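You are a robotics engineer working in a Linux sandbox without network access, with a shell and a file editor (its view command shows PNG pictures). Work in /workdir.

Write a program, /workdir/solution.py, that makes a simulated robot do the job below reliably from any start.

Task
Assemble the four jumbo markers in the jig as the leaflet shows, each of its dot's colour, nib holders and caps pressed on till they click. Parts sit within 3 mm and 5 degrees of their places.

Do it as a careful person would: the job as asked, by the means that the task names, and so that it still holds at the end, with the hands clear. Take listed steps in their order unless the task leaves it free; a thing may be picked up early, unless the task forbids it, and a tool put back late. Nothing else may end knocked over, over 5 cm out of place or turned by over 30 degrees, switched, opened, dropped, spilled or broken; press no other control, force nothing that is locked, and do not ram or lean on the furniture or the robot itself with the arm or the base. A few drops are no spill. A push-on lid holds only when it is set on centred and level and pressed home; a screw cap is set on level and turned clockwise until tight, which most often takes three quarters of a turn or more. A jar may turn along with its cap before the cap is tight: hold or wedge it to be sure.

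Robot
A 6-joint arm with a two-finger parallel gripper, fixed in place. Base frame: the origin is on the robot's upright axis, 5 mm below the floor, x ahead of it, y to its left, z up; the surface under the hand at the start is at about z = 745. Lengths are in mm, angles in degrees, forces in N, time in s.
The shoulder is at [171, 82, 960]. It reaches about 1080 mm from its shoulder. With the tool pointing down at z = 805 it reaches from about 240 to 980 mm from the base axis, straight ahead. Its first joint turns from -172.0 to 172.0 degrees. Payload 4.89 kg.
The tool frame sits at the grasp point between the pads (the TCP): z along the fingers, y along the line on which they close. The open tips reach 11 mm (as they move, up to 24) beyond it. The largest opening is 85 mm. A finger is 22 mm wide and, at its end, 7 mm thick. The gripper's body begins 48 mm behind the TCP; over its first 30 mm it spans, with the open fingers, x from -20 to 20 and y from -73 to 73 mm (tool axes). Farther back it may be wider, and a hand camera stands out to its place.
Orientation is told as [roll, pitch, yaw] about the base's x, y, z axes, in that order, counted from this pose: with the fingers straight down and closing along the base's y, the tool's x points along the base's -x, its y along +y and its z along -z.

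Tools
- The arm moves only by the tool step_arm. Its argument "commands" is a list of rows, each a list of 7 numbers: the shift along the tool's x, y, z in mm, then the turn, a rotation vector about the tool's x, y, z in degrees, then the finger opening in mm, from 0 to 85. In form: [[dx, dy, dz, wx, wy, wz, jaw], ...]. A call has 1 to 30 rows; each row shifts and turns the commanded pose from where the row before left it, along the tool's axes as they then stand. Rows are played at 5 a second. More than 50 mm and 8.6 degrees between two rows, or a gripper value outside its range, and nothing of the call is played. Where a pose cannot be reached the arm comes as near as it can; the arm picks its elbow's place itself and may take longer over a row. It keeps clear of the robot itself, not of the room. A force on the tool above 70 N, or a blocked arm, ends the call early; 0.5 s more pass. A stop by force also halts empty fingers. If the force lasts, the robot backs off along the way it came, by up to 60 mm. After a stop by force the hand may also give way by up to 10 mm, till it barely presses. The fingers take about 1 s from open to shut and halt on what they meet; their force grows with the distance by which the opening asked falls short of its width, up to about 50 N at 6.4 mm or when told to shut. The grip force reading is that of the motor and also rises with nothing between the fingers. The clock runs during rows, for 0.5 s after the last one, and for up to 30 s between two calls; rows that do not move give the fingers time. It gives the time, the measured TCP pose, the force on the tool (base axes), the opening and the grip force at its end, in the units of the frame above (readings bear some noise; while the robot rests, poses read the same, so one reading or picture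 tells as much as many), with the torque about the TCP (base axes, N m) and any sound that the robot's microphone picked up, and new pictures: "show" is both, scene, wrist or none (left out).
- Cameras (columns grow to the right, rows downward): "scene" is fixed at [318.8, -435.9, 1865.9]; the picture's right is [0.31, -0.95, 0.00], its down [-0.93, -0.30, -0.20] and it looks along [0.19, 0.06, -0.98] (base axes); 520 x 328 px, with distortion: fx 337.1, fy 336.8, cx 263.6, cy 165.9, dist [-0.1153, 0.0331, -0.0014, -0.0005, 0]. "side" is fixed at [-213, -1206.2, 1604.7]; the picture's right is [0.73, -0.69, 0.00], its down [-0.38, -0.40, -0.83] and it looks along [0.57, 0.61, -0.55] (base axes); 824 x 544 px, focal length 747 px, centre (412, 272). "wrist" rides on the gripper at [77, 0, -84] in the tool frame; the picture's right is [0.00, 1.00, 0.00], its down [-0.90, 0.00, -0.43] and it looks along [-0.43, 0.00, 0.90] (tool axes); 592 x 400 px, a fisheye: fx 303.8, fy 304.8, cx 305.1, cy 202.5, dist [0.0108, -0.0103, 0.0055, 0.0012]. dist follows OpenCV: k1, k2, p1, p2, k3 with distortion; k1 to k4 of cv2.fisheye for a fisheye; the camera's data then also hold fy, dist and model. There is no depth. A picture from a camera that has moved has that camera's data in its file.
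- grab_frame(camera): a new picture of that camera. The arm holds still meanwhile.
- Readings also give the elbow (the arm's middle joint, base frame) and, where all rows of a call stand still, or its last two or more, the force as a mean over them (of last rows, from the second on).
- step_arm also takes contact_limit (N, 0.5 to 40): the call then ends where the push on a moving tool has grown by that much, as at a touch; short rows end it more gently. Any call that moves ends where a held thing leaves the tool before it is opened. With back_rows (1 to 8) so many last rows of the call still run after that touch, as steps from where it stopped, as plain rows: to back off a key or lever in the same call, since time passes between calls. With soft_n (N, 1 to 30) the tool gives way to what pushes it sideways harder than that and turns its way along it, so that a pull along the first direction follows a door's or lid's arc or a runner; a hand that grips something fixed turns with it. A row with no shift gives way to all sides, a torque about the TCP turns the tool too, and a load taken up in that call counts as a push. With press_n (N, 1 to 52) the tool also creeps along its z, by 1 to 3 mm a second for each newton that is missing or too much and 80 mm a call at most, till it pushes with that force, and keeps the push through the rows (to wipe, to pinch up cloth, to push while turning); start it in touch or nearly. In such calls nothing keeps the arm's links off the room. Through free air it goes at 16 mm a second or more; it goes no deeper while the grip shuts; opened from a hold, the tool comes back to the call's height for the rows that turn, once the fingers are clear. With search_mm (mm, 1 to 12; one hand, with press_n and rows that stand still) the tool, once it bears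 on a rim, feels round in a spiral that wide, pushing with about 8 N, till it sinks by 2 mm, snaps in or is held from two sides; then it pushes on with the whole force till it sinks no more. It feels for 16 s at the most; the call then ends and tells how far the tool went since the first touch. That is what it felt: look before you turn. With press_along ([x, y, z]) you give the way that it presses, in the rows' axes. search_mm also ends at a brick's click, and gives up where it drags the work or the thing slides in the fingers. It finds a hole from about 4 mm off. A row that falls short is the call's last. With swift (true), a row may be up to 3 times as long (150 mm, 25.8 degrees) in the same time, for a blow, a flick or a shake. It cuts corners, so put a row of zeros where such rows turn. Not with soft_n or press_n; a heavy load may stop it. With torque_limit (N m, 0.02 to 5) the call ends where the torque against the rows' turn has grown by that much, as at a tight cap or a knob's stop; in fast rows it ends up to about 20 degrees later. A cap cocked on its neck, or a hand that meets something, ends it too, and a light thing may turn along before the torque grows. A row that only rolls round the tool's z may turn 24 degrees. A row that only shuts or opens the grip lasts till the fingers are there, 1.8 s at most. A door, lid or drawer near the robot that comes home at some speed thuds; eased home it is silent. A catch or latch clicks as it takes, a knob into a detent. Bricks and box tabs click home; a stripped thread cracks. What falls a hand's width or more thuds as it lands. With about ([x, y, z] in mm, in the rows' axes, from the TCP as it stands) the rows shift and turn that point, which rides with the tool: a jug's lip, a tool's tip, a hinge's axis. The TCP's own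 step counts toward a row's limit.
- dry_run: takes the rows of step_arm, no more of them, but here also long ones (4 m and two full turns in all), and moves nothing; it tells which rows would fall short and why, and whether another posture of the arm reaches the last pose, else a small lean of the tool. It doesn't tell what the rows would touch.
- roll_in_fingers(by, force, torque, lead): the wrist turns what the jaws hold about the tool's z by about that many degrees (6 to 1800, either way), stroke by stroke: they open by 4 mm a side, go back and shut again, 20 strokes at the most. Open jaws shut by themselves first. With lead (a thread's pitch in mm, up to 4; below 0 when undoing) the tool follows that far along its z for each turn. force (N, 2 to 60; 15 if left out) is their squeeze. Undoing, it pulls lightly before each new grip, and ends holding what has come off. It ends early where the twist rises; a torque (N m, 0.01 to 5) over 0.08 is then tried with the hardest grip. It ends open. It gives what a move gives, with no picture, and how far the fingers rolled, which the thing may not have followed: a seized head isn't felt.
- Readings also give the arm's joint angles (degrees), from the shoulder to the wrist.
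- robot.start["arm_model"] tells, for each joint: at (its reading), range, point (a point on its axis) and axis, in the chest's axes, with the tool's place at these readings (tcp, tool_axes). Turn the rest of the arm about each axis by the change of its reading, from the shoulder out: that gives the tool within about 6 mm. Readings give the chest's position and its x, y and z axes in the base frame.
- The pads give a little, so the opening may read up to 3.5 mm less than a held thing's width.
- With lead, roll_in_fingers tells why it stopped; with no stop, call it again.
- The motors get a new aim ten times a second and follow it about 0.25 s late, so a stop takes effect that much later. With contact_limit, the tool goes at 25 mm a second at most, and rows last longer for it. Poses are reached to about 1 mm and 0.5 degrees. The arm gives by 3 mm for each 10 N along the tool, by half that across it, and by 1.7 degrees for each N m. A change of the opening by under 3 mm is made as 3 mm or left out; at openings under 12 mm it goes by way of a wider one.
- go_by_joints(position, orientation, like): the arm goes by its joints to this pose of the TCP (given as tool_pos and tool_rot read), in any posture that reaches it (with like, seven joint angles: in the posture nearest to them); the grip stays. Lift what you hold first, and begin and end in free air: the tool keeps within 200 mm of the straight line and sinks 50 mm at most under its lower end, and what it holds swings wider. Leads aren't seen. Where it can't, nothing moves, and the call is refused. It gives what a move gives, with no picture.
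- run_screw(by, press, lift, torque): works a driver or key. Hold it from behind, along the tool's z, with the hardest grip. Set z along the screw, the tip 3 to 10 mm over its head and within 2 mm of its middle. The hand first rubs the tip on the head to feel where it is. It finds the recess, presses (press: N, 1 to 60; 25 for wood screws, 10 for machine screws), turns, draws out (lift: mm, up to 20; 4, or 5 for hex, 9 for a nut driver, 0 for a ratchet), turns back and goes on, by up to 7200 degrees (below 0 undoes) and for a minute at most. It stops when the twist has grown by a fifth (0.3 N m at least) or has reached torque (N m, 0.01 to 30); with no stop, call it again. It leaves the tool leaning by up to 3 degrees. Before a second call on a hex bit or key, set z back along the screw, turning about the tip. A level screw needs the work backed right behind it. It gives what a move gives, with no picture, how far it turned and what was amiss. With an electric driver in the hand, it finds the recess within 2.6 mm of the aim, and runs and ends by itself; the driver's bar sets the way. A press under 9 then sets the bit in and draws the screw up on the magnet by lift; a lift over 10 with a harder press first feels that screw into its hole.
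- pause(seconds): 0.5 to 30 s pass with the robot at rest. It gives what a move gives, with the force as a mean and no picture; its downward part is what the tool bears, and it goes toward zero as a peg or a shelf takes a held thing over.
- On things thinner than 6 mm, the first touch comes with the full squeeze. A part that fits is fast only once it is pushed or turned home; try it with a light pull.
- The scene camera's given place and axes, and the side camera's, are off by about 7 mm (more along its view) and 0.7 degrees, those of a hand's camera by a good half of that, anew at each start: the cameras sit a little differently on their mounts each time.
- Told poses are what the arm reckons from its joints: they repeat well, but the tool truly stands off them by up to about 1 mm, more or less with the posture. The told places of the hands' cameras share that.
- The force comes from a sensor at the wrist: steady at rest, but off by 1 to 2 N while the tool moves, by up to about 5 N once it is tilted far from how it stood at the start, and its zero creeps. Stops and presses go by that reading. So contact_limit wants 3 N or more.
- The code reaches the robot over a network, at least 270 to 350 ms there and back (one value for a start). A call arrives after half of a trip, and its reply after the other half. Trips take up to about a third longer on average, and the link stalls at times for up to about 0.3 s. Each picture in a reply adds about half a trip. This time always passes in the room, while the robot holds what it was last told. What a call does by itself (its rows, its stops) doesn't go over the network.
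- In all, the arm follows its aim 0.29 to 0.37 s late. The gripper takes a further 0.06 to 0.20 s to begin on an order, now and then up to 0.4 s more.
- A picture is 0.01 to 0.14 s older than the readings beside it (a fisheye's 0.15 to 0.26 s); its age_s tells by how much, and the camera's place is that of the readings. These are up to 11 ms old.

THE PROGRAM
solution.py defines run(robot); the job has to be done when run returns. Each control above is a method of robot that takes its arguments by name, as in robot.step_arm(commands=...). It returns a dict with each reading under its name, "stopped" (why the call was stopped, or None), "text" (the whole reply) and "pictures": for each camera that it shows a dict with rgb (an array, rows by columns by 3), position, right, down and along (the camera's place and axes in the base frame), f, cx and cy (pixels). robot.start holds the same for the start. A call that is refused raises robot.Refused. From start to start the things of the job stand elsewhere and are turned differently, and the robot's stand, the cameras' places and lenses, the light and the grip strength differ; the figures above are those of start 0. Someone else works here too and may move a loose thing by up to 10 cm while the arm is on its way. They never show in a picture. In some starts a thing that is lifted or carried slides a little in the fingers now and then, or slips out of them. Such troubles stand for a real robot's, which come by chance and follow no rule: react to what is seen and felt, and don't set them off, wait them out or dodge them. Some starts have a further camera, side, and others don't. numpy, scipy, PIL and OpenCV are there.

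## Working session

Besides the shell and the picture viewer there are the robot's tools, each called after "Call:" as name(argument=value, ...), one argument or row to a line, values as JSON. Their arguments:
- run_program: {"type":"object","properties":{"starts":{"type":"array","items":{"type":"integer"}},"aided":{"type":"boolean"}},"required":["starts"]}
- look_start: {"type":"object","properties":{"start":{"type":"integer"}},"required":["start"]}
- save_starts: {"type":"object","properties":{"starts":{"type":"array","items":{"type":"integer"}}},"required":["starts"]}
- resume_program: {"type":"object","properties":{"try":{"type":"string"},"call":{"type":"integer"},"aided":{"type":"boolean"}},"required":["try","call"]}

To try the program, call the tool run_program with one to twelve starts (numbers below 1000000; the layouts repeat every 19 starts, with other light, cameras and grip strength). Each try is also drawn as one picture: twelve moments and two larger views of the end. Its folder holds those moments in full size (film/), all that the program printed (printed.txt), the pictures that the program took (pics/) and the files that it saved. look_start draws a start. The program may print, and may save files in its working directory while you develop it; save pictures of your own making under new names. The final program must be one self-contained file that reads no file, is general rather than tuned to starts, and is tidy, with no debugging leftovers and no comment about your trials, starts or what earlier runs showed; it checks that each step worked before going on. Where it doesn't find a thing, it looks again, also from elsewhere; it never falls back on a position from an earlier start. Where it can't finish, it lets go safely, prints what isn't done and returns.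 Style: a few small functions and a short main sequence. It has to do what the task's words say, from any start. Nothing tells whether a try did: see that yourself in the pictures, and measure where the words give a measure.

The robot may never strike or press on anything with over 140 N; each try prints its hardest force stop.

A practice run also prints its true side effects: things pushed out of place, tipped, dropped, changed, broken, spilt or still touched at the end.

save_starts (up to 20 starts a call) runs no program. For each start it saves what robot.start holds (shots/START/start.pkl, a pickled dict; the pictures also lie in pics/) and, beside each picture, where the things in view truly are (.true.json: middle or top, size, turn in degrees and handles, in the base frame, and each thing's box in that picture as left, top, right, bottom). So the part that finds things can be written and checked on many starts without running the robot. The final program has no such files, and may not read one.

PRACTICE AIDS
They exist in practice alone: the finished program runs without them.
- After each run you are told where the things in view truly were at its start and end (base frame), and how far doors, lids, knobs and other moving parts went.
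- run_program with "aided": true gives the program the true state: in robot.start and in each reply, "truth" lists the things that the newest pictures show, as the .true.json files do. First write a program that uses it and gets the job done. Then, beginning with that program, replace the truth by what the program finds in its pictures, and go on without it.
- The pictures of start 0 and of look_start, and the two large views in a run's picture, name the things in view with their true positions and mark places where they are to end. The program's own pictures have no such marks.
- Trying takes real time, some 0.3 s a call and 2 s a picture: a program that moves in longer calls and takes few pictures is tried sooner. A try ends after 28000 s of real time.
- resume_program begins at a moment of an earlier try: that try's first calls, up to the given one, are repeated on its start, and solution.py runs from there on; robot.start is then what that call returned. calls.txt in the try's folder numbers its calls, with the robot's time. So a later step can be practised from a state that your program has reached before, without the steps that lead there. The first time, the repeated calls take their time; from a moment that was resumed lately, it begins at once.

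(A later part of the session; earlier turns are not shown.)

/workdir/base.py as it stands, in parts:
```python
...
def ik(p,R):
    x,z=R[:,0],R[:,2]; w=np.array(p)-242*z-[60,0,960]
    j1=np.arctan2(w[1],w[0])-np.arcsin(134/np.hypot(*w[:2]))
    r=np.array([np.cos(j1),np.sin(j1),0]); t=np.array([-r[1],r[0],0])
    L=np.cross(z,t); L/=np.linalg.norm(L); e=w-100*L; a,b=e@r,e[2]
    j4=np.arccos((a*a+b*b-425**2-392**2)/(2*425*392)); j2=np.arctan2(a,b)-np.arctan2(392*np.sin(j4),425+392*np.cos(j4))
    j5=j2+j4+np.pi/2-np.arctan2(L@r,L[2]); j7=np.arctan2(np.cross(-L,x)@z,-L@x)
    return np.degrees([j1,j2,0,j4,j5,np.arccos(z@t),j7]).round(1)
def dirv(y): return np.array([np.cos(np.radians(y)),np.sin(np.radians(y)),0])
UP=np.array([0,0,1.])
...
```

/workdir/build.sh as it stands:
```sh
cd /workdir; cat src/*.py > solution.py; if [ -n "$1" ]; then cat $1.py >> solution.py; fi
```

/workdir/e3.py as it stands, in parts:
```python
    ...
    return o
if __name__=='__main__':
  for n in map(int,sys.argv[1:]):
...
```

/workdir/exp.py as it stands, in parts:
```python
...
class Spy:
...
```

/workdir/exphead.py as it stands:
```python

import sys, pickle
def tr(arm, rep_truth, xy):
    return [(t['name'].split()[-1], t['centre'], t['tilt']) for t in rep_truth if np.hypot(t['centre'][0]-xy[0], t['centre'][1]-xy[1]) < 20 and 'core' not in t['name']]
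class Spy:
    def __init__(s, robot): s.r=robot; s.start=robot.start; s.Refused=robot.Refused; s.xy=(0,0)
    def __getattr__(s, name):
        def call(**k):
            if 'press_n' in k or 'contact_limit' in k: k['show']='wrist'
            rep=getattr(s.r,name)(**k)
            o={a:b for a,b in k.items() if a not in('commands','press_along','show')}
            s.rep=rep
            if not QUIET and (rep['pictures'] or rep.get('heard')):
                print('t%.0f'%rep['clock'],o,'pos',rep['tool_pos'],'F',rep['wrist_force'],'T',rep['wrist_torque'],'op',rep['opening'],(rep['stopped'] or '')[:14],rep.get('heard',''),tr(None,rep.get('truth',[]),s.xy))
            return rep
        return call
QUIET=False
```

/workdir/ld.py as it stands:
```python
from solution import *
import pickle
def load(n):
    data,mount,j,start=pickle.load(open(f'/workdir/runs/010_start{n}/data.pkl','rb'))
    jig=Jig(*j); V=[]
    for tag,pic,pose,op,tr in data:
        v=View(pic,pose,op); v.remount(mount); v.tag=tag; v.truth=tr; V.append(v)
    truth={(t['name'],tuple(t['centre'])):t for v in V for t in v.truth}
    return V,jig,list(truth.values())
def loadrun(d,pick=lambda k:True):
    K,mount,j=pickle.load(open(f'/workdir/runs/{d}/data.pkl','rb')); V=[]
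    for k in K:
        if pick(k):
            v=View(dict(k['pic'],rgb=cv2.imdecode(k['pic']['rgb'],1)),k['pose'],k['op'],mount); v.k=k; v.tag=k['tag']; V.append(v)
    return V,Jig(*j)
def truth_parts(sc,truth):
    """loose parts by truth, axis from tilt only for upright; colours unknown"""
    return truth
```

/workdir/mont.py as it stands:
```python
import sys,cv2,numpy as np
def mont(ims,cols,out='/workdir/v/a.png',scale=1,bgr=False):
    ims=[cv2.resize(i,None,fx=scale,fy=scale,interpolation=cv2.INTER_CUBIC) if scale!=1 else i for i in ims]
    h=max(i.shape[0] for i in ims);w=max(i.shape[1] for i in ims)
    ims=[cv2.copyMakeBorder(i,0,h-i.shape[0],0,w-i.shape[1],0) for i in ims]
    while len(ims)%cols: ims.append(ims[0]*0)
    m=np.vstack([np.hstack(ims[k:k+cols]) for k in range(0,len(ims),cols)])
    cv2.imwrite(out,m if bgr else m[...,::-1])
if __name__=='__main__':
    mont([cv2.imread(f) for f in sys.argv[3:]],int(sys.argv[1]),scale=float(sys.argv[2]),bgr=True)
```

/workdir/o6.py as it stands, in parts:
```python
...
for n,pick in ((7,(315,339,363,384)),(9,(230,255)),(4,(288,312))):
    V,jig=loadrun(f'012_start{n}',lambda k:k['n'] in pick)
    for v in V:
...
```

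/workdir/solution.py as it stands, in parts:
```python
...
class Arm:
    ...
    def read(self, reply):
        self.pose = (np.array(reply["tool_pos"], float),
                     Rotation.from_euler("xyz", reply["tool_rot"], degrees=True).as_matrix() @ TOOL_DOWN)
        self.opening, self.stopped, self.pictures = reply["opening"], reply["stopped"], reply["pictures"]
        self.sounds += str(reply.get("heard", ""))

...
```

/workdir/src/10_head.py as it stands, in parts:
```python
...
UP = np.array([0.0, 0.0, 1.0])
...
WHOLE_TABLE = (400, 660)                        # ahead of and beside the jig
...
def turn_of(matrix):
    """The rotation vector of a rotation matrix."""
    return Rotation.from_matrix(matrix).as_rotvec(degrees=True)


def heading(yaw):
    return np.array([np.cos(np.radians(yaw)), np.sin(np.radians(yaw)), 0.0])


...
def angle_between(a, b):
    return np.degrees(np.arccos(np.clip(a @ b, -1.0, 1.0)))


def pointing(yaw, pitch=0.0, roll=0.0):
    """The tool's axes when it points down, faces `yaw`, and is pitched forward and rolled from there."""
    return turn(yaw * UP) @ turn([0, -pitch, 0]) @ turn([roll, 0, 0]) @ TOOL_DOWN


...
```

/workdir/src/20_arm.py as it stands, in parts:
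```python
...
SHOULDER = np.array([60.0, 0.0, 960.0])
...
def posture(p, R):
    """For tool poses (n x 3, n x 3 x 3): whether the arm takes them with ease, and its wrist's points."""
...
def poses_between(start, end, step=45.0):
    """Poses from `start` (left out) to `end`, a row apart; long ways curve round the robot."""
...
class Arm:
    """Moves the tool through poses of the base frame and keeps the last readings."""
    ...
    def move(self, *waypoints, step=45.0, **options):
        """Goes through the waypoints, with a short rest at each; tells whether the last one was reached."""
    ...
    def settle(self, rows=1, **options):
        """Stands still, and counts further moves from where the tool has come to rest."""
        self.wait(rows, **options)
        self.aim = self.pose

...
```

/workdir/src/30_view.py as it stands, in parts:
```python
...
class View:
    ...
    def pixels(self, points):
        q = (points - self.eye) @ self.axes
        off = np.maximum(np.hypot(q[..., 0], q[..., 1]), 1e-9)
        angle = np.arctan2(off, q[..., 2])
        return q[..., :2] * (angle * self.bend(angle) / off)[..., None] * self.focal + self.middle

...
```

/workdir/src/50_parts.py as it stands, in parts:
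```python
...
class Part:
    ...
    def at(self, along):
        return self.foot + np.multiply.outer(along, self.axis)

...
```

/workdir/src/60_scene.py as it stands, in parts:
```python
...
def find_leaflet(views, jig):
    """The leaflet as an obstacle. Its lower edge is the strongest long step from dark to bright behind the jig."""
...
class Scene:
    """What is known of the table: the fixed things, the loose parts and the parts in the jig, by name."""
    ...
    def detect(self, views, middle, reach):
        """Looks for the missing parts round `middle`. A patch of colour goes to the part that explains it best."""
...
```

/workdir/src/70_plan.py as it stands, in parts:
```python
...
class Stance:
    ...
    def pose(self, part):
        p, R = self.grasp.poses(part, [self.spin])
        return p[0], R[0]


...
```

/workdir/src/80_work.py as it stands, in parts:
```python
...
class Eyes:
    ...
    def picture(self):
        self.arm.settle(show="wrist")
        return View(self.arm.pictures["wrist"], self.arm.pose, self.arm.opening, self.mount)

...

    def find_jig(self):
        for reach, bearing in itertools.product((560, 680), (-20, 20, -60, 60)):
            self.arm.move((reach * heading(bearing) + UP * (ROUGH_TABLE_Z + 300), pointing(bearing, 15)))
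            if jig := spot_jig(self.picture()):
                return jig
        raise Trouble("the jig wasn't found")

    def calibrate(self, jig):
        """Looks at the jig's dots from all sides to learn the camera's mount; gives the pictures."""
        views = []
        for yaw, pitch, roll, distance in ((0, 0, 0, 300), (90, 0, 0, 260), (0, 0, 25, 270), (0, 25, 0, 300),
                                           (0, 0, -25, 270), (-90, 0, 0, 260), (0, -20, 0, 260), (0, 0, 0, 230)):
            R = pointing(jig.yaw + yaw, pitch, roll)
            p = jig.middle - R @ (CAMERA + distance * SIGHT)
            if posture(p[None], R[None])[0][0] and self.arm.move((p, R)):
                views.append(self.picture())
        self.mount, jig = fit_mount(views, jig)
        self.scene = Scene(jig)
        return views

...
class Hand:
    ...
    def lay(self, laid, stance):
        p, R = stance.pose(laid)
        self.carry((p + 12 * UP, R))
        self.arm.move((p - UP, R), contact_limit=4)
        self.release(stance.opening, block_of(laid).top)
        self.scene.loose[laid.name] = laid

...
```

Call:
resume_program(
  try="019_start9",
  call=1,
)

```text
start 9: the program ran to its end; ended at 10 s after 5 calls; force stops 0; side effects: none; picture: runs/020_start9/film.png
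truly, at the start (base frame, mm): marker barrel middle [582.0, -210.0, 792.0], turned 156.0 degrees; ink core middle [579.0, -323.0, 801.0], turned -129.0 degrees; marker barrel middle [480.0, -380.0, 792.0], turned 179.0 degrees; ink core middle [511.0, -407.0, 801.0], turned -129.0 degrees; marker barrel middle [732.0, -428.0, 792.0], turned 170.0 degrees; ink core middle [613.0, -281.0, 801.0], turned -129.0 degrees; marker barrel middle [468.0, -609.0, 792.0], turned -174.0 degrees; ink core middle [545.0, -365.0, 801.0], turned -129.0 degrees; nib holder middle [215.0, -769.0, 762.0], turned -169.0 degrees; jumbo cap middle [279.0, -630.0, 761.0], turned 68.0 degrees; nib holder middle [316.0, -567.0, 762.0], turned -161.0 degrees; jumbo cap middle [203.0, -987.0, 761.0], turned 9.0 degrees; nib holder middle [278.0, -479.0, 762.0], turned 140.0 degrees; jumbo cap middle [339.0, -750.0, 761.0], turned -33.0 degrees; nib holder middle [258.0, -910.0, 762.0], turned 33.0 degrees; jumbo cap middle [142.0, -704.0, 761.0], turned -46.0 degrees
truly, at the end (base frame, mm): marker barrel middle [582.0, -210.0, 792.0], turned 156.0 degrees; ink core middle [579.0, -323.0, 801.0], turned -129.0 degrees; marker barrel middle [480.0, -380.0, 792.0], turned 179.0 degrees; ink core middle [511.0, -407.0, 801.0], turned -129.0 degrees; marker barrel middle [732.0, -428.0, 792.0], turned 170.0 degrees; ink core middle [613.0, -281.0, 801.0], turned -129.0 degrees; marker barrel middle [468.0, -609.0, 792.0], turned -174.0 degrees; ink core middle [545.0, -365.0, 801.0], turned -129.0 degrees; nib holder middle [215.0, -769.0, 762.0], turned -169.0 degrees; jumbo cap middle [279.0, -630.0, 761.0], turned 68.0 degrees; nib holder middle [316.0, -567.0, 762.0], turned -161.0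 degrees; jumbo cap middle [203.0, -987.0, 761.0], turned 9.0 degrees; nib holder middle [278.0, -479.0, 762.0], turned 140.0 degrees; jumbo cap middle [339.0, -750.0, 761.0], turned -33.0 degrees; nib holder middle [258.0, -910.0, 762.0], turned 33.0 degrees; jumbo cap middle [142.0, -704.0, 761.0], turned -46.0 degrees
```

```bash
cd /workdir && cut -c1-600 runs/020_start9/log.txt
```

```text
start 8.0 [  19.8 -599.8  896.3] [-110.5, 17.2, 0.0, 119.9, 159.6, 80.8, -20.6] rot err [-54.2  -2.1  -0.3] ["joints allow a turn about the tool's z of: [190.0, -150.0]", 'chest position: [0.0, -0.2, 960.0]', 'chest axes: [[1.0, 0.0, 0.0], [0.0, 1.0, 0.0], [0.0, 0.0, 1.0]]']
[[ -2.5  -0.   11.4   0.    6.   -0.   85. ]
 [ -3.6  -0.   11.1   0.    6.   -0.   85. ]
 [ -4.8  -0.   10.6   0.    6.   -0.   85. ]
 [ -5.9   0.   10.1   0.    6.   -0.   85. ]
 [ -6.9   0.    9.4   0.    6.   -0.   85. ]
 [ -7.8   0.    8.6   0.    6.   -0.   85. ]
 [ -8.7   0.    7.7   0.    6.   -0.   85. ]
 [ -9.5   0.    6.8   0.    6.   -0.   85. ]
 [-10.1  -0.    5.7   0.    6.   -0.   85. ]]
would fall short: row 1, 2, 3, 4 (row 1: the arm would meet the robot's body; short by 7.0 mm and 3.0 degrees; another posture of the arm reaches the last pose)
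False
clock: 9.6
tool_pos: [19.9, -602.6, 891.9]
tool_rot: [0.2, -21.9, -88.2]
wrist_force: [0.4, 0.4, 2.2]
wrist_torque: [0.06, 0.05, -0.03]
opening: 85.2
gripper_force: 0.1
joint angles: [-110.0, 17.9, 0.0, 118.2, 156.5, 81.9, -20.4]
elbow: [22.0, -125.0, 1364.0]
out of reach, approached as far as the arm can: row 1 (row 1: the arm would meet the robot's body; short by 7.0 mm and 3.0 degrees)
joints allow a turn about the tool's z of: [190.0, -150.0]
chest position: [0.0, -0.2, 960.0]
chest axes: [[1.0, 0.0, 0.0], [0.0, 1.0, 0.0], [0.0, 0.0, 1.0]]
```

```bash
cd /workdir && cat > expbody.py <<'E'
def run(robot):
    import re
    sys.stdout=open('log.txt','w',buffering=1)
    spy=Spy(robot); arm=Arm(spy); rnd=np.random.default_rng(int(abs(arm.pose[0][1]))); out=[]
    for bearing in (-90,-40,0,50,85):
        home=(560*heading(bearing)+UP*1000,pointing(bearing)); arm.move(home); arm.settle(); n=0
        while n<140:
            b=bearing+rnd.uniform(-25,25); p=rnd.uniform(330,1080)*heading(b)+UP*rnd.uniform(760,1080)
            R=pointing(b+rnd.uniform(-180,180)*(rnd.random()<.6),rnd.uniform(-65,70),rnd.uniform(-40,40))
            P,Rs=poses_between(arm.aim,(p,R))
            if len(P)>30 or not posture(P,Rs)[0].all(): continue
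            n+=1; path=list(zip(P,Rs))
            rows=[[*(R0.T @ (p1 - p0)), *turn_of(R0.T @ R1), 85] for (p0, R0), (p1, R1) in zip([arm.aim] + path, path)]
            out.append((P,Rs,robot.dry_run(commands=np.array(rows).tolist())['text']))
    pickle.dump(out,open('dry.pkl','wb'))
E
cat exphead.py expbody.py > exp.py; ./build.sh exp
```

```text
(no output)
```

Call:
run_program(
  starts=[9],
  aided=true,
)

```text
start 9: the program ran to its end; ended at 280 s after 710 calls; force stops 0; side effects: none; picture: runs/021_start9/film.png
truly, at the start (base frame, mm): marker barrel middle [582.0, -210.0, 792.0], turned 156.0 degrees; ink core middle [579.0, -323.0, 801.0], turned -129.0 degrees; marker barrel middle [480.0, -380.0, 792.0], turned 179.0 degrees; ink core middle [511.0, -407.0, 801.0], turned -129.0 degrees; marker barrel middle [732.0, -428.0, 792.0], turned 170.0 degrees; ink core middle [613.0, -281.0, 801.0], turned -129.0 degrees; marker barrel middle [468.0, -609.0, 792.0], turned -174.0 degrees; ink core middle [545.0, -365.0, 801.0], turned -129.0 degrees; nib holder middle [215.0, -769.0, 762.0], turned -169.0 degrees; jumbo cap middle [279.0, -630.0, 761.0], turned 68.0 degrees; nib holder middle [316.0, -567.0, 762.0], turned -161.0 degrees; jumbo cap middle [203.0, -987.0, 761.0], turned 9.0 degrees; nib holder middle [278.0, -479.0, 762.0], turned 140.0 degrees; jumbo cap middle [339.0, -750.0, 761.0], turned -33.0 degrees; nib holder middle [258.0, -910.0, 762.0], turned 33.0 degrees; jumbo cap middle [142.0, -704.0, 761.0], turned -46.0 degrees
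truly, at the end (base frame, mm): marker barrel middle [582.0, -210.0, 792.0], turned 156.0 degrees; ink core middle [579.0, -323.0, 801.0], turned -129.0 degrees; marker barrel middle [480.0, -380.0, 792.0], turned 179.0 degrees; ink core middle [511.0, -407.0, 801.0], turned -129.0 degrees; marker barrel middle [732.0, -428.0, 792.0], turned 170.0 degrees; ink core middle [613.0, -281.0, 801.0], turned -129.0 degrees; marker barrel middle [468.0, -609.0, 792.0], turned -174.0 degrees; ink core middle [545.0, -365.0, 801.0], turned -129.0 degrees; nib holder middle [215.0, -769.0, 762.0], turned -169.0 degrees; jumbo cap middle [279.0, -630.0, 761.0], turned 68.0 degrees; nib holder middle [316.0, -567.0, 762.0], turned -161.0 degrees; jumbo cap middle [203.0, -987.0, 761.0], turned 9.0 degrees; nib holder middle [278.0, -479.0, 762.0], turned 140.0 degrees; jumbo cap middle [339.0, -750.0, 761.0], turned -33.0 degrees; nib holder middle [258.0, -910.0, 762.0], turned 33.0 degrees; jumbo cap middle [142.0, -704.0, 761.0], turned -46.0 degrees
```

```bash
cd /workdir && cat > t2.py <<'E'
from solution import *
import pickle,re,glob,collections
src=open('base.py').read(); exec(src[src.index('def ik'):src.index('def dirv')])
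D=pickle.load(open(sorted(glob.glob('runs/*/dry.pkl'))[-1],'rb'))
print(collections.Counter(re.sub(r'[\d.]+','',t)[:30] for _,_,t in D).most_common(5))
for P,R,t in D:
    if 'short:' in t:
        rows=[int(x) for x in re.findall(r'\d+',t.split('(')[0])]
        print(len(P),rows[0],rows[-1],ik(P[rows[0]-1],R[rows[0]-1])[[0,1,3,4,5,6]].round().astype(int),P[rows[0]-1].round(),t.split('(')[1][7:75])
E
python3 t2.py | head -70
```

```text
[('every row is in reach', 619), ('would fall short: row , , , , ', 65), ('would fall short: row , , ,  (', 5), ('would fall short: row , ,  (ro', 4), ('would fall short: row ,  (row ', 4)]
19 3 19 [-110   18   92  113   86  -41] [  -7. -624.  995.] the arm would meet the robot's body; short by 18.0 mm and 6.0 degree
14 3 14 [-110   17  100  131   88  -17] [ -20. -643.  984.] the arm would meet the robot's body; short by 4.0 mm and 1.0 degrees
7 2 7 [-117    8  105  124   87  -21] [ -66. -569. 1006.] the arm would meet the robot's body; short by 24.0 mm and 4.0 degree
6 3 6 [-115   -2  120  120   92  -28] [ -13. -451.  960.] the arm would meet the robot's body; short by 11.0 mm and 0.0 degree
7 3 7 [-109   20  106  142   87  -18] [  -8. -639.  926.] the arm would meet the robot's body; short by 24.0 mm and 4.0 degree
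7 2 7 [-116   16  101  117   79  -25] [ -21. -588.  956.] the arm would meet the robot's body; short by 23.0 mm and 5.0 degree
10 4 10 [-113   18  113  150   88  -14] [ -49. -609.  918.] the arm would meet the robot's body; short by 27.0 mm and 5.0 degree
17 3 17 [-116   11  106  121   83   -9] [ -40. -567.  967.] the arm would meet the robot's body; short by 16.0 mm and 6.0 degree
9 1 9 [-113   14   96  105   88  -23] [ -25. -563.  989.] the arm would meet the robot's body; short by 5.0 mm and 1.0 degrees
5 3 5 [-116    9  113  109   82  -28] [  14. -471.  916.] the arm would meet the robot's body; short by 35.0 mm and 4.0 degree
25 6 25 [-115   10  109  118   88   22] [ -32. -522.  947.] the arm would meet the robot's body; short by 12.0 mm and 8.0 degree
9 2 9 [-111   18   98  122   90  -20] [ -37. -610.  963.] the arm would meet the robot's body; short by 26.0 mm and 2.0 degree
9 2 9 [-116   14   99  103   89  -25] [ -42. -527.  957.] the arm would meet the robot's body; short by 24.0 mm and 4.0 degree
26 4 26 [-115   12  104  121   82    0] [ -23. -581.  977.] the arm would meet the robot's body; short by 3.0 mm and 2.0 degrees
13 2 13 [-110   20   94  117   93  -16] [ -34. -622.  972.] the arm would meet the robot's body; short by 29.0 mm and 2.0 degree
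21 8 21 [-115    9  109  122   80   33] [  -5. -552.  961.] the arm would meet the robot's body; short by 4.0 mm and 6.0 degrees
9 2 9 [-115   12  104  106   86  -22] [ -18. -513.  954.] the arm would meet the robot's body; short by 11.0 mm and 2.0 degree
17 2 17 [-115   11  104  116   83  -34] [ -17. -557.  972.] the arm would meet the robot's body; short by 3.0 mm and 1.0 degrees
7 2 7 [-117   11  102  105   85  -23] [ -26. -519.  967.] the arm would meet the robot's body; short by 21.0 mm and 4.0 degree
24 4 24 [-116   10  104  115   80   -3] [ -14. -561.  979.] the arm would meet the robot's body; short by 6.0 mm and 6.0 degrees
8 3 8 [-113   15  105  118  105  -14] [ -86. -526.  938.] the arm would meet the robot's body; short by 20.0 mm and 3.0 degree
12 7 12 [-113   -7  114  100   78   26] [  75. -435. 1021.] the arm would meet the robot's body; short by 10.0 mm and 4.0 degree
8 1 8 [-111   16   94  106   88  -24] [ -11. -577.  980.] the arm would meet the robot's body; short by 7.0 mm and 1.0 degrees
12 3 12 [-108   21   96  125   78  -23] [  32. -662.  962.] the arm would meet the robot's body; short by 36.0 mm and 5.0 degree
16 4 16 [-116   10   99   97   81   -8] [   1. -516.  993.] the arm would meet the robot's body; short by 10.0 mm and 5.0 degree
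6 3 6 [-116    7  111  110   98  -20] [ -52. -463.  945.] the arm would meet the robot's body; short by 24.0 mm and 2.0 degree
15 5 15 [-109   18   90  100   83  -54] [  25. -596.  999.] the arm would meet the robot's body; short by 5.0 mm and 4.0 degrees
19 3 19 [-112   16   94  105   87  -43] [ -17. -582.  989.] the arm would meet the robot's body; short by 9.0 mm and 7.0 degrees
9 3 9 [-116    4  114  133   92  -23] [ -62. -537.  993.] the arm would meet the robot's body; short by 14.0 mm and 3.0 degree
10 3 10 [-112   17   95  127   90  -17] [ -56. -650. 1013.] the arm would meet the robot's body; short by 36.0 mm and 5.0 degree
8 4 8 [-116   10  118  122   70  -36] [  49. -505.  897.] the arm would meet the robot's body; short by 31.0 mm and 6.0 degree
12 3 12 [-113   15  108  137   83  -22] [ -16. -607.  945.] the arm would meet the robot's body; short by 6.0 mm and 1.0 degrees
8 2 8 [-111   20   93  112   94  -17] [ -48. -602.  967.] the arm would meet the robot's body; short by 36.0 mm and 3.0 degree
22 3 22 [-117    8  106  112   85   -6] [ -31. -529.  980.] the arm would meet the robot's body; short by 16.0 mm and 7.0 degree
15 6 15 [-114   14  107  109   73    4] [  46. -531.  925.] the arm would meet the robot's body; short by 8.0 mm and 3.0 degrees
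6 1 6 [-110   17   94  108   86  -20] [   9. -590.  975.] the arm would meet the robot's body; short by 4.0 mm and 0.0 degrees
15 2 15 [-112   15   96  111   81  -29] [   7. -597.  990.] the arm would meet the robot's body; short by 5.0 mm and 1.0 degrees
15 15 15 [-110   17  104   84   91   74] [  48. -414.  912.]  the arm would meet the robot's body; short by 7.0 mm and 4.0 degree
10 2 10 [-112   14  100  125   90  -18] [ -44. -611.  992.] the arm would meet the robot's body; short by 4.0 mm and 1.0 degrees
19 9 19 [-115    5  107  108   94   43] [ -39. -489.  989.] the arm would meet the robot's body; short by 7.0 mm and 6.0 degrees
24 4 9 [-110   18   91  104   92   10] [ -15. -588.  980.] the arm would meet the robot's body; short by 10.0 mm and 7.0 degree
6 2 6 [-111   19   99  119   90  -19] [ -22. -598.  938.] the arm would meet the robot's body; short by 31.0 mm and 1.0 degree
10 2 10 [-114   15   92  100   84  -20] [ -20. -568.  999.] the arm would meet the robot's body; short by 9.0 mm and 5.0 degrees
10 1 10 [-111   15   98  114   86  -22] [  -7. -593.  977.] the arm would meet the robot's body; short by 4.0 mm and 0.0 degrees
5 2 5 [-116   10   95   99   96  -18] [ -70. -523. 1026.] the arm would meet the robot's body; short by 17.0 mm and 2.0 degree
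19 4 19 [-112   15   94  115   83    4] [ -19. -619. 1012.] the arm would meet the robot's body; short by 14.0 mm and 6.0 degree
17 3 17 [-111   16   96  114   86    1] [ -15. -600.  983.] the arm would meet the robot's body; short by 10.0 mm and 5.0 degree
16 2 16 [-110   18   94  111   87  -34] [   2. -601.  975.] the arm would meet the robot's body; short by 8.0 mm and 2.0 degrees
7 2 7 [-111   17   99  106   94  -19] [ -27. -540.  939.] the arm would meet the robot's body; short by 23.0 mm and 4.0 degree
9 2 9 [-114   18   96  116   88  -19] [ -56. -602.  967.] the arm would meet the robot's body; short by 39.0 mm and 3.0 degree
8 3 8 [-115    9  115  116   88  -24] [  -5. -478.  913.] the arm would meet the robot's body; short by 6.0 mm and 0.0 degrees
6 2 6 [-117   13  103  119   88  -40] [ -70. -563.  966.] the arm would meet the robot's body; short by 31.0 mm and 5.0 degree
17 3 17 [-116   12  100  106   88   -7] [ -38. -533.  973.] the arm would meet the robot's body; short by 15.0 mm and 6.0 degree
21 10 18 [-110   18  102  110   88   54] [  17. -545.  919.]  the arm would meet the robot's body; short by 8.0 mm and 7.0 degree
11 2 11 [-111   17   95  119   90  -27] [ -40. -625.  990.] the arm would meet the robot's body; short by 27.0 mm and 3.0 degree
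20 9 20 [-116   -1  109  109   77   41] [  28. -506. 1029.] the arm would meet the robot's body; short by 7.0 mm and 8.0 degrees
15 7 15 [-113   16  118  161  106   -8] [-108. -571.  931.] the arm would meet the robot's body; short by 7.0 mm and 2.0 degrees
7 2 7 [-118   12  106  128   84  -22] [ -70. -578.  964.] the arm would meet the robot's body; short by 35.0 mm and 5.0 degree
4 2 4 [-115   16   86   91   88  -20] [ -40. -561. 1032.] the arm would meet the robot's body; short by 21.0 mm and 5.0 degree
7 2 7 [-110   22   87  108   95  -24] [ -45. -624.  979.] the arm would meet the robot's body; short by 41.0 mm and 4.0 degree
8 3 8 [-115   15  104  132   96  -14] [ -97. -597.  973.] the arm would meet the robot's body; short by 32.0 mm and 5.0 degree
13 5 13 [-110   16   98  115  103   12] [ -65. -567.  971.] the arm would meet the robot's body; short by 5.0 mm and 3.0 degrees
10 2 10 [-118    8  111  121   82  -37] [ -32. -531.  960.] the arm would meet the robot's body; short by 24.0 mm and 5.0 degree
12 2 12 [-112   14   93   98   89  -19] [ -15. -550.  998.] the arm would meet the robot's body; short by 3.0 mm and 2.0 degrees
19 16 19 [-115   14  112  153   53   76] [  68. -656. 1015.]  the arm would meet the robot's body; short by 7.0 mm and 6.0 degree
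11 4 11 [-111   16  102  138   92  -12] [ -56. -639.  988.] the arm would meet the robot's body; short by 14.0 mm and 3.0 degree
8 2 8 [-114   17   94  101   87  -20] [ -32. -559.  972.] the arm would meet the robot's body; short by 21.0 mm and 6.0 degree
9 7 9 [-111   18  114  169   95   -9] [ -71. -648.  973.] the arm would meet the robot's body; short by 15.0 mm and 5.0 degree
16 13 16 [-114   19  134  164  124   55] [-125. -415.  835.]  the arm would meet the robot's body; short by 19.0 mm and 7.0 degre
```

```bash
cd /workdir && cat >> t2.py <<'E'
import matplotlib; matplotlib.use('Agg'); import matplotlib.pyplot as plt
ok=[];bad=[]
for P,R,t in D:
    first=int(re.findall(r'\d+',t.split('(')[0])[0]) if 'short:' in t else 99
    for i in range(len(P)):
        if i+1<first: ok.append(ik(P[i],R[i]))
        elif i+1==first: bad.append(ik(P[i],R[i]))
ok=np.array(ok);bad=np.array(bad)
print('XX',bad[bad[:,0]>-100])
f,a=plt.subplots(1,2,figsize=(12,5)); a[0].plot(ok[:,0],ok[:,1],'g.',ms=2); a[0].plot(bad[:,0],bad[:,1],'r.')
a[1].plot(ok[:,0],ok[:,1],'g.',ms=3); a[1].plot(bad[:,0],bad[:,1],'r.'); a[1].set_xlim(-130,-90); plt.savefig('v/a.png',dpi=80)
E
python3 t2.py | grep -A10 XX
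```

```text
Traceback (most recent call last):
  File "/workdir/t2.py", line 10, in <module>
    import matplotlib; matplotlib.use('Agg'); import matplotlib.pyplot as plt
    ^^^^^^^^^^^^^^^^^
ModuleNotFoundError: No module named 'matplotlib'
```

View /workdir/v/a.png

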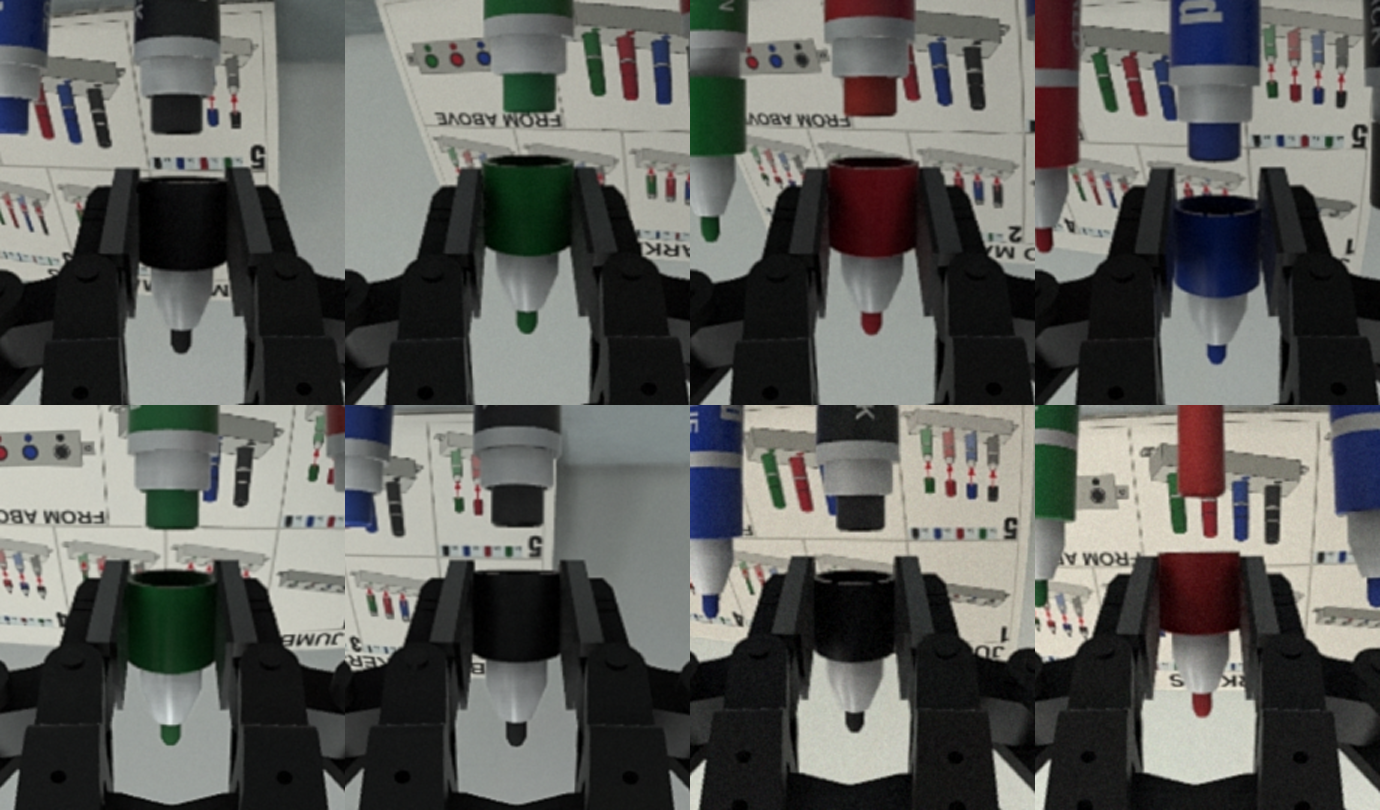

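View /workdir/runs/021_start9/pics/000_side.png

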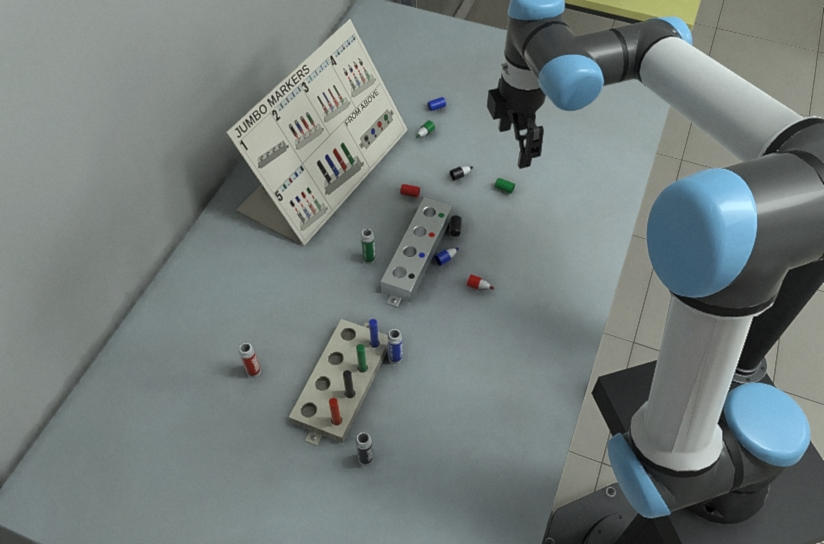

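```bash
cd /workdir && sed -i '/matplotlib/d; /plt\./d; /a\[1\]/d' t2.py && cat >> t2.py <<'E'
for j2 in range(-20,80,4):
    print('XX%4d'%j2,''.join('#' if (np.abs(bad[:,:2]-[j1,j2])<[1,2]).all(1).any() else '.' if (np.abs(ok[:,:2]-[j1,j2])<[1,2]).all(1).any() else ' ' for j1 in range(-140,-60,2)))
import json
for s in range(19):
    c=json.load(open(f'shots/{s}/pics/000_scene.json')) if s!=23 else 0
    st=pickle.load(open(f'shots/{s}/start.pkl','rb'))
    print('XX',s,np.round(c['position']),st['joint angles'][:2],end=' | ')
E
python3 t2.py | grep XX | cut -c1-1500; python3 -c "
import pickle,numpy as np
L=pickle.load(open('/workdir/lay.pk','rb'))
for n,(mid,yaw,s,T) in L.items():
    b=[np.degrees(np.arctan2(t['centre'][1],t['centre'][0])) for t in T if 'leaflet' not in t['name']]
    print(n,int(yaw),int(min(b)),int(max(b)),end=' | ')
"
```

```text
XX [[ -58.2   41.3    0.    97.6  140.3  149.    79. ]
XX -20                                         
XX -16                            .            
XX -12                        .   .   .        
XX  -8               #.      .       ...... ...
XX  -4               ..    .    . . ... ..... .
XX   0             #.......... .  .............
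XX   4             #........    .       .......
XX   8            ###........ .. .. ...........
XX  12            ###.......... . . .. ........
XX  16             ####........... ............
XX  20              ####............. .........
XX  24                #........................
XX  28                 ......... .. .... ......
XX  32                 ................... ....
XX  36                 ........ ...............
XX  40                 ..... . ...... .........
XX  44                 ...... .  ...... . .....
XX  48                 . . ........  ........ .
XX  52                . .. . .  .   .. ..... ..
XX  56                . ..  . . .. ..   ..... .
XX  60                .     .        .  ...  . 
XX  64               .  . . .  .  .     ..  . .
XX  68                                 ...  .  
XX  72                      .  .               
XX  76                                 .   .   
XX 0 [ 319. -436. 1866.] [-53.5, 1.9] | XX 1 [ 300.  666. 1904.] [61.1, 11.6] | XX 2 [ 605.  -69. 1920.] [37.7, 14.9] | XX 3 [ 279.   44. 1830.] [-66.0, -3.2] | XX 4 [ 326.  -75. 1808.] [-75.1, -5.9] | XX 5 [ 696. -238. 1840.] [-11.0, -0.9] | XX 6 [ 641.   28. 1881.] [-0.9, 1.5] | XX 7 [ 683. -146. 1867.] [-57.7, -0.9] | XX 8 [ 827. -228. 1881.] [-29.5, 2.9] | XX 9 [ 300. -254. 1880.] [-89.0, 13.2] | XX 10 [ 706. -216. 2187.] [-11.8, 8.3] | XX 11 [ 648. -364. 2221.] [-91.7, 7.4] | XX 12 [ 404. -296. 1796.] [14.6, 9.5] | XX 13 [ 426.  217. 1860.] [-5.4, 0.7] | XX 14 [ 387.   44. 1837.] [-71.5, -6.2] | XX 15 [ 873. -224. 1822.] [-36.9, 9.2] | XX 16 [ 692. -194. 1855.] [-2.2, 0.4] | XX 17 [  69. -844. 1820.] [-72.6, 2.3] | XX 18 [ 168.   76. 1867.] [-52.9, 12.9] | 
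0 -3 -54 6 | 1 45 20 86 | 2 -4 -33 38 | 3 4 -46 27 | 4 -3 -50 13 | 5 -4 -53 6 | 6 -43 -57 2 | 7 -1 -41 18 | 8 -5 -51 20 | 9 -38 -78 -19 | 10 2 -37 29 | 11 -43 -63 1 | 12 -1 -47 26 | 13 51 0 65 | 14 -4 -50 13 | 15 1 -48 17 | 16 6 -42 29 | 17 -51 -95 -32 | 18 -2 -57 28 | 
```

```bash
cd /workdir && cat > expbody.py <<'E'
def run(robot):
    import re
    sys.stdout=open('log.txt','w',buffering=1)
    spy=Spy(robot); arm=Arm(spy)
    def fk(j1,j2,j4):
        a,b=np.radians([j2,j2+j4]); w=SHOULDER+heading(j1)*(425*np.sin(a)+392*np.sin(b)+100)+heading(j1+90)*134+UP*(425*np.cos(a)+392*np.cos(b))
        return w-242*UP,pointing(j1)
    arm.move(fk(-90,15,95)); arm.settle()
    for j2 in range(-5,76,5):
        line=[]
        for fore in (85,100,115,130,145):
            if not 16<fore-j2<150: line.append('   -'); continue
            js=np.arange(-92,-150,-2); path=[fk(-90,j2,fore-j2)]+[fk(j,j2,fore-j2) for j in js]
            rows=[[*(R0.T @ (p1 - p0)), *turn_of(R0.T @ R1), 85] for (p0, R0), (p1, R1) in zip([arm.aim] + path, path)]
            t=robot.dry_run(commands=np.array(rows).tolist())['text']
            line.append('%4d'%np.r_[-90,js][int(re.findall(r'\d+',t)[0])-1] if 'short:' in t else 'free')
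        print(j2,*line)
E
cat exphead.py expbody.py > exp.py; ./build.sh exp;  python3 -c "
import pickle,numpy as np
L=pickle.load(open('/workdir/lay.pk','rb'))
print([(t['name'][:5],int(np.degrees(np.arctan2(t['centre'][1],t['centre'][0]))),int(np.hypot(*t['centre'][:2]))) for t in L[17][3]])"
```

```text
[('ink c', -36, 711), ('ink c', -44, 690), ('ink c', -32, 727), ('ink c', -40, 699), ('jumbo', -60, 581), ('jumbo', -90, 898), ('jumbo', -79, 805), ('jumbo', -68, 839), ('marke', -44, 456), ('marke', -49, 626), ('marke', -64, 505), ('marke', -37, 879), ('nib h', -83, 586), ('nib h', -82, 735), ('nib h', -67, 661), ('nib h', -95, 836)]
```

Call:
run_program(
  starts=[17,9],
  aided=true,
)

```text
start 17: the program ran to its end; ended at 30 s after 84 calls; force stops 0; side effects: none; picture: runs/022_start17/film.png
truly, at the start (base frame, mm): marker barrel middle [323.0, -322.0, 782.0], turned -8.0 degrees; ink core middle [573.0, -422.0, 790.0], turned -142.0 degrees; marker barrel middle [410.0, -474.0, 782.0], turned 11.0 degrees; ink core middle [489.0, -488.0, 790.0], turned -142.0 degrees; marker barrel middle [218.0, -456.0, 782.0], turned 139.0 degrees; ink core middle [615.0, -389.0, 790.0], turned -142.0 degrees; marker barrel middle [699.0, -534.0, 782.0], turned -165.0 degrees; ink core middle [531.0, -455.0, 790.0], turned -142.0 degrees; nib holder middle [70.0, -582.0, 751.0], turned 176.0 degrees; jumbo cap middle [282.0, -508.0, 751.0], turned -17.0 degrees; nib holder middle [97.0, -729.0, 751.0], turned 12.0 degrees; jumbo cap middle [-6.0, -898.0, 751.0], turned -84.0 degrees; nib holder middle [255.0, -610.0, 751.0], turned -37.0 degrees; jumbo cap middle [140.0, -793.0, 751.0], turned 156.0 degrees; nib holder middle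 [-79.0, -833.0, 751.0], turned 78.0 degrees; jumbo cap middle [314.0, -779.0, 751.0], turned 142.0 degrees
truly, at the end (base frame, mm): marker barrel middle [323.0, -322.0, 782.0], turned -8.0 degrees; ink core middle [573.0, -422.0, 790.0], turned -142.0 degrees; marker barrel middle [410.0, -474.0, 782.0], turned 11.0 degrees; ink core middle [489.0, -488.0, 790.0], turned -142.0 degrees; marker barrel middle [218.0, -456.0, 782.0], turned 139.0 degrees; ink core middle [615.0, -389.0, 790.0], turned -142.0 degrees; marker barrel middle [699.0, -534.0, 782.0], turned -165.0 degrees; ink core middle [531.0, -455.0, 790.0], turned -142.0 degrees; nib holder middle [70.0, -582.0, 751.0], turned 176.0 degrees; jumbo cap middle [282.0, -508.0, 751.0], turned -17.0 degrees; nib holder middle [97.0, -729.0, 751.0], turned 12.0 degrees; jumbo cap middle [-6.0, -898.0, 751.0], turned -84.0 degrees; nib holder middle [255.0, -610.0, 751.0], turned -37.0 degrees; jumbo cap middle [140.0, -793.0, 751.0], turned 156.0 degrees; nib holder middle [-79.0, -833.0, 751.0], turned 78.0 degrees; jumbo cap middle [314.0, -779.0, 751.0], turned 142.0 degrees

start 9: the program ran to its end; ended at 35 s after 84 calls; force stops 0; side effects: none; picture: runs/022_start9/film.png
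truly, at the start (base frame, mm): marker barrel middle [582.0, -210.0, 792.0], turned 156.0 degrees; ink core middle [579.0, -323.0, 801.0], turned -129.0 degrees; marker barrel middle [480.0, -380.0, 792.0], turned 179.0 degrees; ink core middle [511.0, -407.0, 801.0], turned -129.0 degrees; marker barrel middle [732.0, -428.0, 792.0], turned 170.0 degrees; ink core middle [613.0, -281.0, 801.0], turned -129.0 degrees; marker barrel middle [468.0, -609.0, 792.0], turned -174.0 degrees; ink core middle [545.0, -365.0, 801.0], turned -129.0 degrees; nib holder middle [215.0, -769.0, 762.0], turned -169.0 degrees; jumbo cap middle [279.0, -630.0, 761.0], turned 68.0 degrees; nib holder middle [316.0, -567.0, 762.0], turned -161.0 degrees; jumbo cap middle [203.0, -987.0, 761.0], turned 9.0 degrees; nib holder middle [278.0, -479.0, 762.0], turned 140.0 degrees; jumbo cap middle [339.0, -750.0, 761.0], turned -33.0 degrees; nib holder middle [258.0, -910.0, 762.0], turned 33.0 degrees; jumbo cap middle [142.0, -704.0, 761.0], turned -46.0 degrees
truly, at the end (base frame, mm): marker barrel middle [582.0, -210.0, 792.0], turned 156.0 degrees; ink core middle [579.0, -323.0, 801.0], turned -129.0 degrees; marker barrel middle [480.0, -380.0, 792.0], turned 179.0 degrees; ink core middle [511.0, -407.0, 801.0], turned -129.0 degrees; marker barrel middle [732.0, -428.0, 792.0], turned 170.0 degrees; ink core middle [613.0, -281.0, 801.0], turned -129.0 degrees; marker barrel middle [468.0, -609.0, 792.0], turned -174.0 degrees; ink core middle [545.0, -365.0, 801.0], turned -129.0 degrees; nib holder middle [215.0, -769.0, 762.0], turned -169.0 degrees; jumbo cap middle [279.0, -630.0, 761.0], turned 68.0 degrees; nib holder middle [316.0, -567.0, 762.0], turned -161.0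 degrees; jumbo cap middle [203.0, -987.0, 761.0], turned 9.0 degrees; nib holder middle [278.0, -479.0, 762.0], turned 140.0 degrees; jumbo cap middle [339.0, -750.0, 761.0], turned -33.0 degrees; nib holder middle [258.0, -910.0, 762.0], turned 33.0 degrees; jumbo cap middle [142.0, -704.0, 761.0], turned -46.0 degrees
```

```bash
cd /workdir && paste runs/022_start17/log.txt runs/022_start9/log.txt
```

```text
-5 -116 -116 -112 -108    -	-5 -116 -116 -112 -108    -
0 -116 -116 -116 -110 -108	0 -116 -116 -116 -110 -108
5 -116 -116 -116 -116 -108	5 -116 -116 -116 -116 -108
10 -116 -116 -116 -116 -112	10 -116 -116 -116 -116 -112
15 -112 -112 -112 -114 -116	15 -112 -112 -112 -114 -116
20 -110 -110 -110 -110 -110	20 -110 -110 -110 -110 -110
25 -112 -112 -112 -110 -110	25 -112 -112 -112 -110 -110
30 -112 -112 -112 -112 -112	30 -112 -112 -112 -112 -112
35 -114 -114 -114 -114 -114	35 -114 -114 -114 -114 -114
40 -116 -116 -116 -118 -118	40 -116 -116 -116 -118 -118
45 -120 -122 -122 -122 -124	45 -122 -122 -122 -122 -124
50 -130 -130 -132 -134 free	50 -130 -130 -132 -134 free
55 free free free free free	55 free free free free free
60 free free free free free	60 free free free free free
65 free free free free free	65 free free free free free
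70    - free free free free	70    - free free free free
75    - free free free free	75    - free free free free
```

```bash
cd /workdir
cat > c1.py <<'E'
from ld import *
from mont import mont
import re,sys
# crops of caps at inspect: both ends
ims=[]
def crop(v,c,size,im,out=110):
    px=v.pixels(c); w=int(304*size/np.linalg.norm(c-v.eye))
    return cv2.resize(cv2.getRectSubPix(im,(w,w),tuple(px)),(out,out),interpolation=cv2.INTER_CUBIC)
for n in (3,4,7,9,15,1):
    V,jig=loadrun(f'012_start{n}',lambda k:k['tag']=='inspect' and 'cap' in k['cur']); seen=set()
    L={int(m.group(1)):m for m in re.finditer(r'#(\d+) inspect (\w+) cap m\S+ at \[(.*?)\] ax \[(.*?)\].*?(\[[^\[]*\])\n',open(f'runs/012_start{n}/log.txt').read())}
    for a,b in zip(V,V[1:]):
        m=L.get(b.k['n'])
        if m and m.group(2) not in seen and b.k['n']-a.k['n']<4:
            seen.add(m.group(2)); c=np.array(m.group(3).split(),float)
            for v in (a,b):
                im=crop(v,c,62,v.picture['rgb']); im=(255*(im/255.)**0.7).astype(np.uint8); ims.append(im)
            cv2.putText(ims[-2],f'{n} {m.group(5)}',(1,10),0,0.35,(255,255,0))
print(V[0].k['truth'][0])
mont(ims,12)
E
python3 c1.py
```

```text
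{'name': 'marker barrel', 'centre': [177.0, 641.0, 778.0], 'size': [25.0, 25.0, 86.0], 'yaw': -144.0, 'tilt': 0, 'foot_top_z': [735.0, 821.0]}
```

View /workdir/v/a.png

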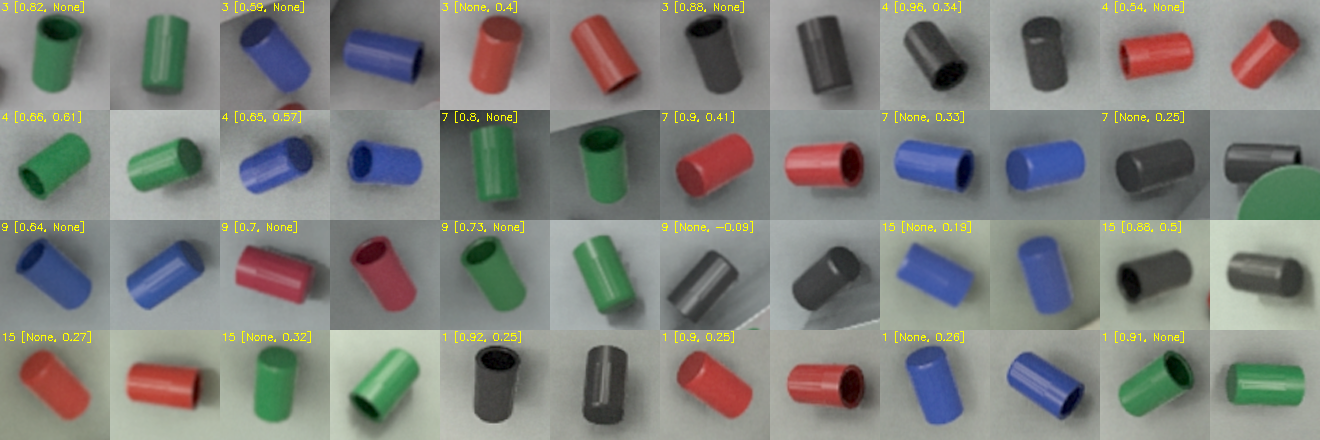

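```bash
cd /workdir && ./build.sh dev && cat > d1.py <<'E'
from ld import *
import sys,time
NM={'barrel':'barrel','core':'ink core','holder':'nib holder','cap':'cap'}
def first_scene(d):
    K=pickle.load(open(f'/workdir/runs/{d}/data.pkl','rb'))[0]
    last=0
    for k in K:
        if k['tag'] in('find_jig','calibrate','survey'): last=k['n']
        else: break
    V,jig=loadrun(d,lambda k:k['n']<=last and k['tag']!='find_jig')
    T={tuple(t['centre']):t for v in V for t in v.k['truth'] if t['name'].split()[-1] in NM}
    return V,jig,list(T.values())
def report(sc,T):
    out=[]; used=set()
    for p in sc.loose.values():
        m=p.at(p.kind.length/2); t=min((t for t in T if NM[t['name'].split()[-1]]==p.kind.name),key=lambda t:np.linalg.norm(t['centre']-m)); e=np.linalg.norm(t['centre']-m)
        tilt=angle_between(p.axis,UP)
        if e<15: used.add(tuple(t['centre']))
        if e>2.8 or (abs(tilt-t['tilt'])>8) or p.match<0.42: out.append('%s m%.2f e%.1f tilt %.0f/%d'%(p.name,p.match,e,tilt,t['tilt']))
    out+=['MISS %s %s tilt %d'%(t['name'],t['centre'],t['tilt']) for t in T if tuple(t['centre']) not in used]
    return out
if __name__=='__main__':
  for d in sys.argv[1:]:
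    V,jig,T=first_scene(d); sc=Scene(jig); t=time.time()
    sc.tall+=find_leaflet(V,jig); sc.detect(V,jig.middle,WHOLE_TABLE)
    print(d,'%.0fs'%(time.time()-t),len(T),report(sc,T))
E
export OMP_NUM_THREADS=1 OPENBLAS_NUM_THREADS=1; (python3 d1.py 012_start{1,2,3,4} & python3 d1.py 012_start{6,7,9,15} 011_start0; wait)
```

```text
012_start1 12s 16 ['red nib holder m0.92 e3.3 tilt 90/90', 'blue nib holder m0.86 e3.1 tilt 90/90', 'blue barrel m0.75 e3.1 tilt 0/0', 'black barrel m0.63 e3.8 tilt 0/0']
012_start2 12s 16 []
012_start3 12s 16 ['MISS marker barrel [686.0, 352.0, 761.0] tilt 90']
012_start4 13s 16 ['green ink core m0.80 e5.5 tilt 0/0', 'green barrel m0.41 e0.5 tilt 0/0', 'blue ink core m0.90 e4.7 tilt 0/0', 'blue barrel m0.71 e3.0 tilt 0/0', 'black ink core m0.66 e3.9 tilt 0/0']
012_start6 12s 16 []
012_start7 11s 16 ['green ink core m0.86 e4.1 tilt 0/0', 'green barrel m0.83 e3.4 tilt 0/0', 'red ink core m0.90 e3.0 tilt 0/0', 'blue ink core m0.99 e4.4 tilt 0/0', 'blue barrel m0.82 e3.0 tilt 0/0']
012_start9 12s 16 ['blue barrel m0.60 e3.2 tilt 0/0', 'MISS jumbo cap [279.0, -630.0, 761.0] tilt 90']
012_start15 13s 16 ['blue barrel m0.82 e3.0 tilt 62/64']
011_start0 14s 16 []
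```

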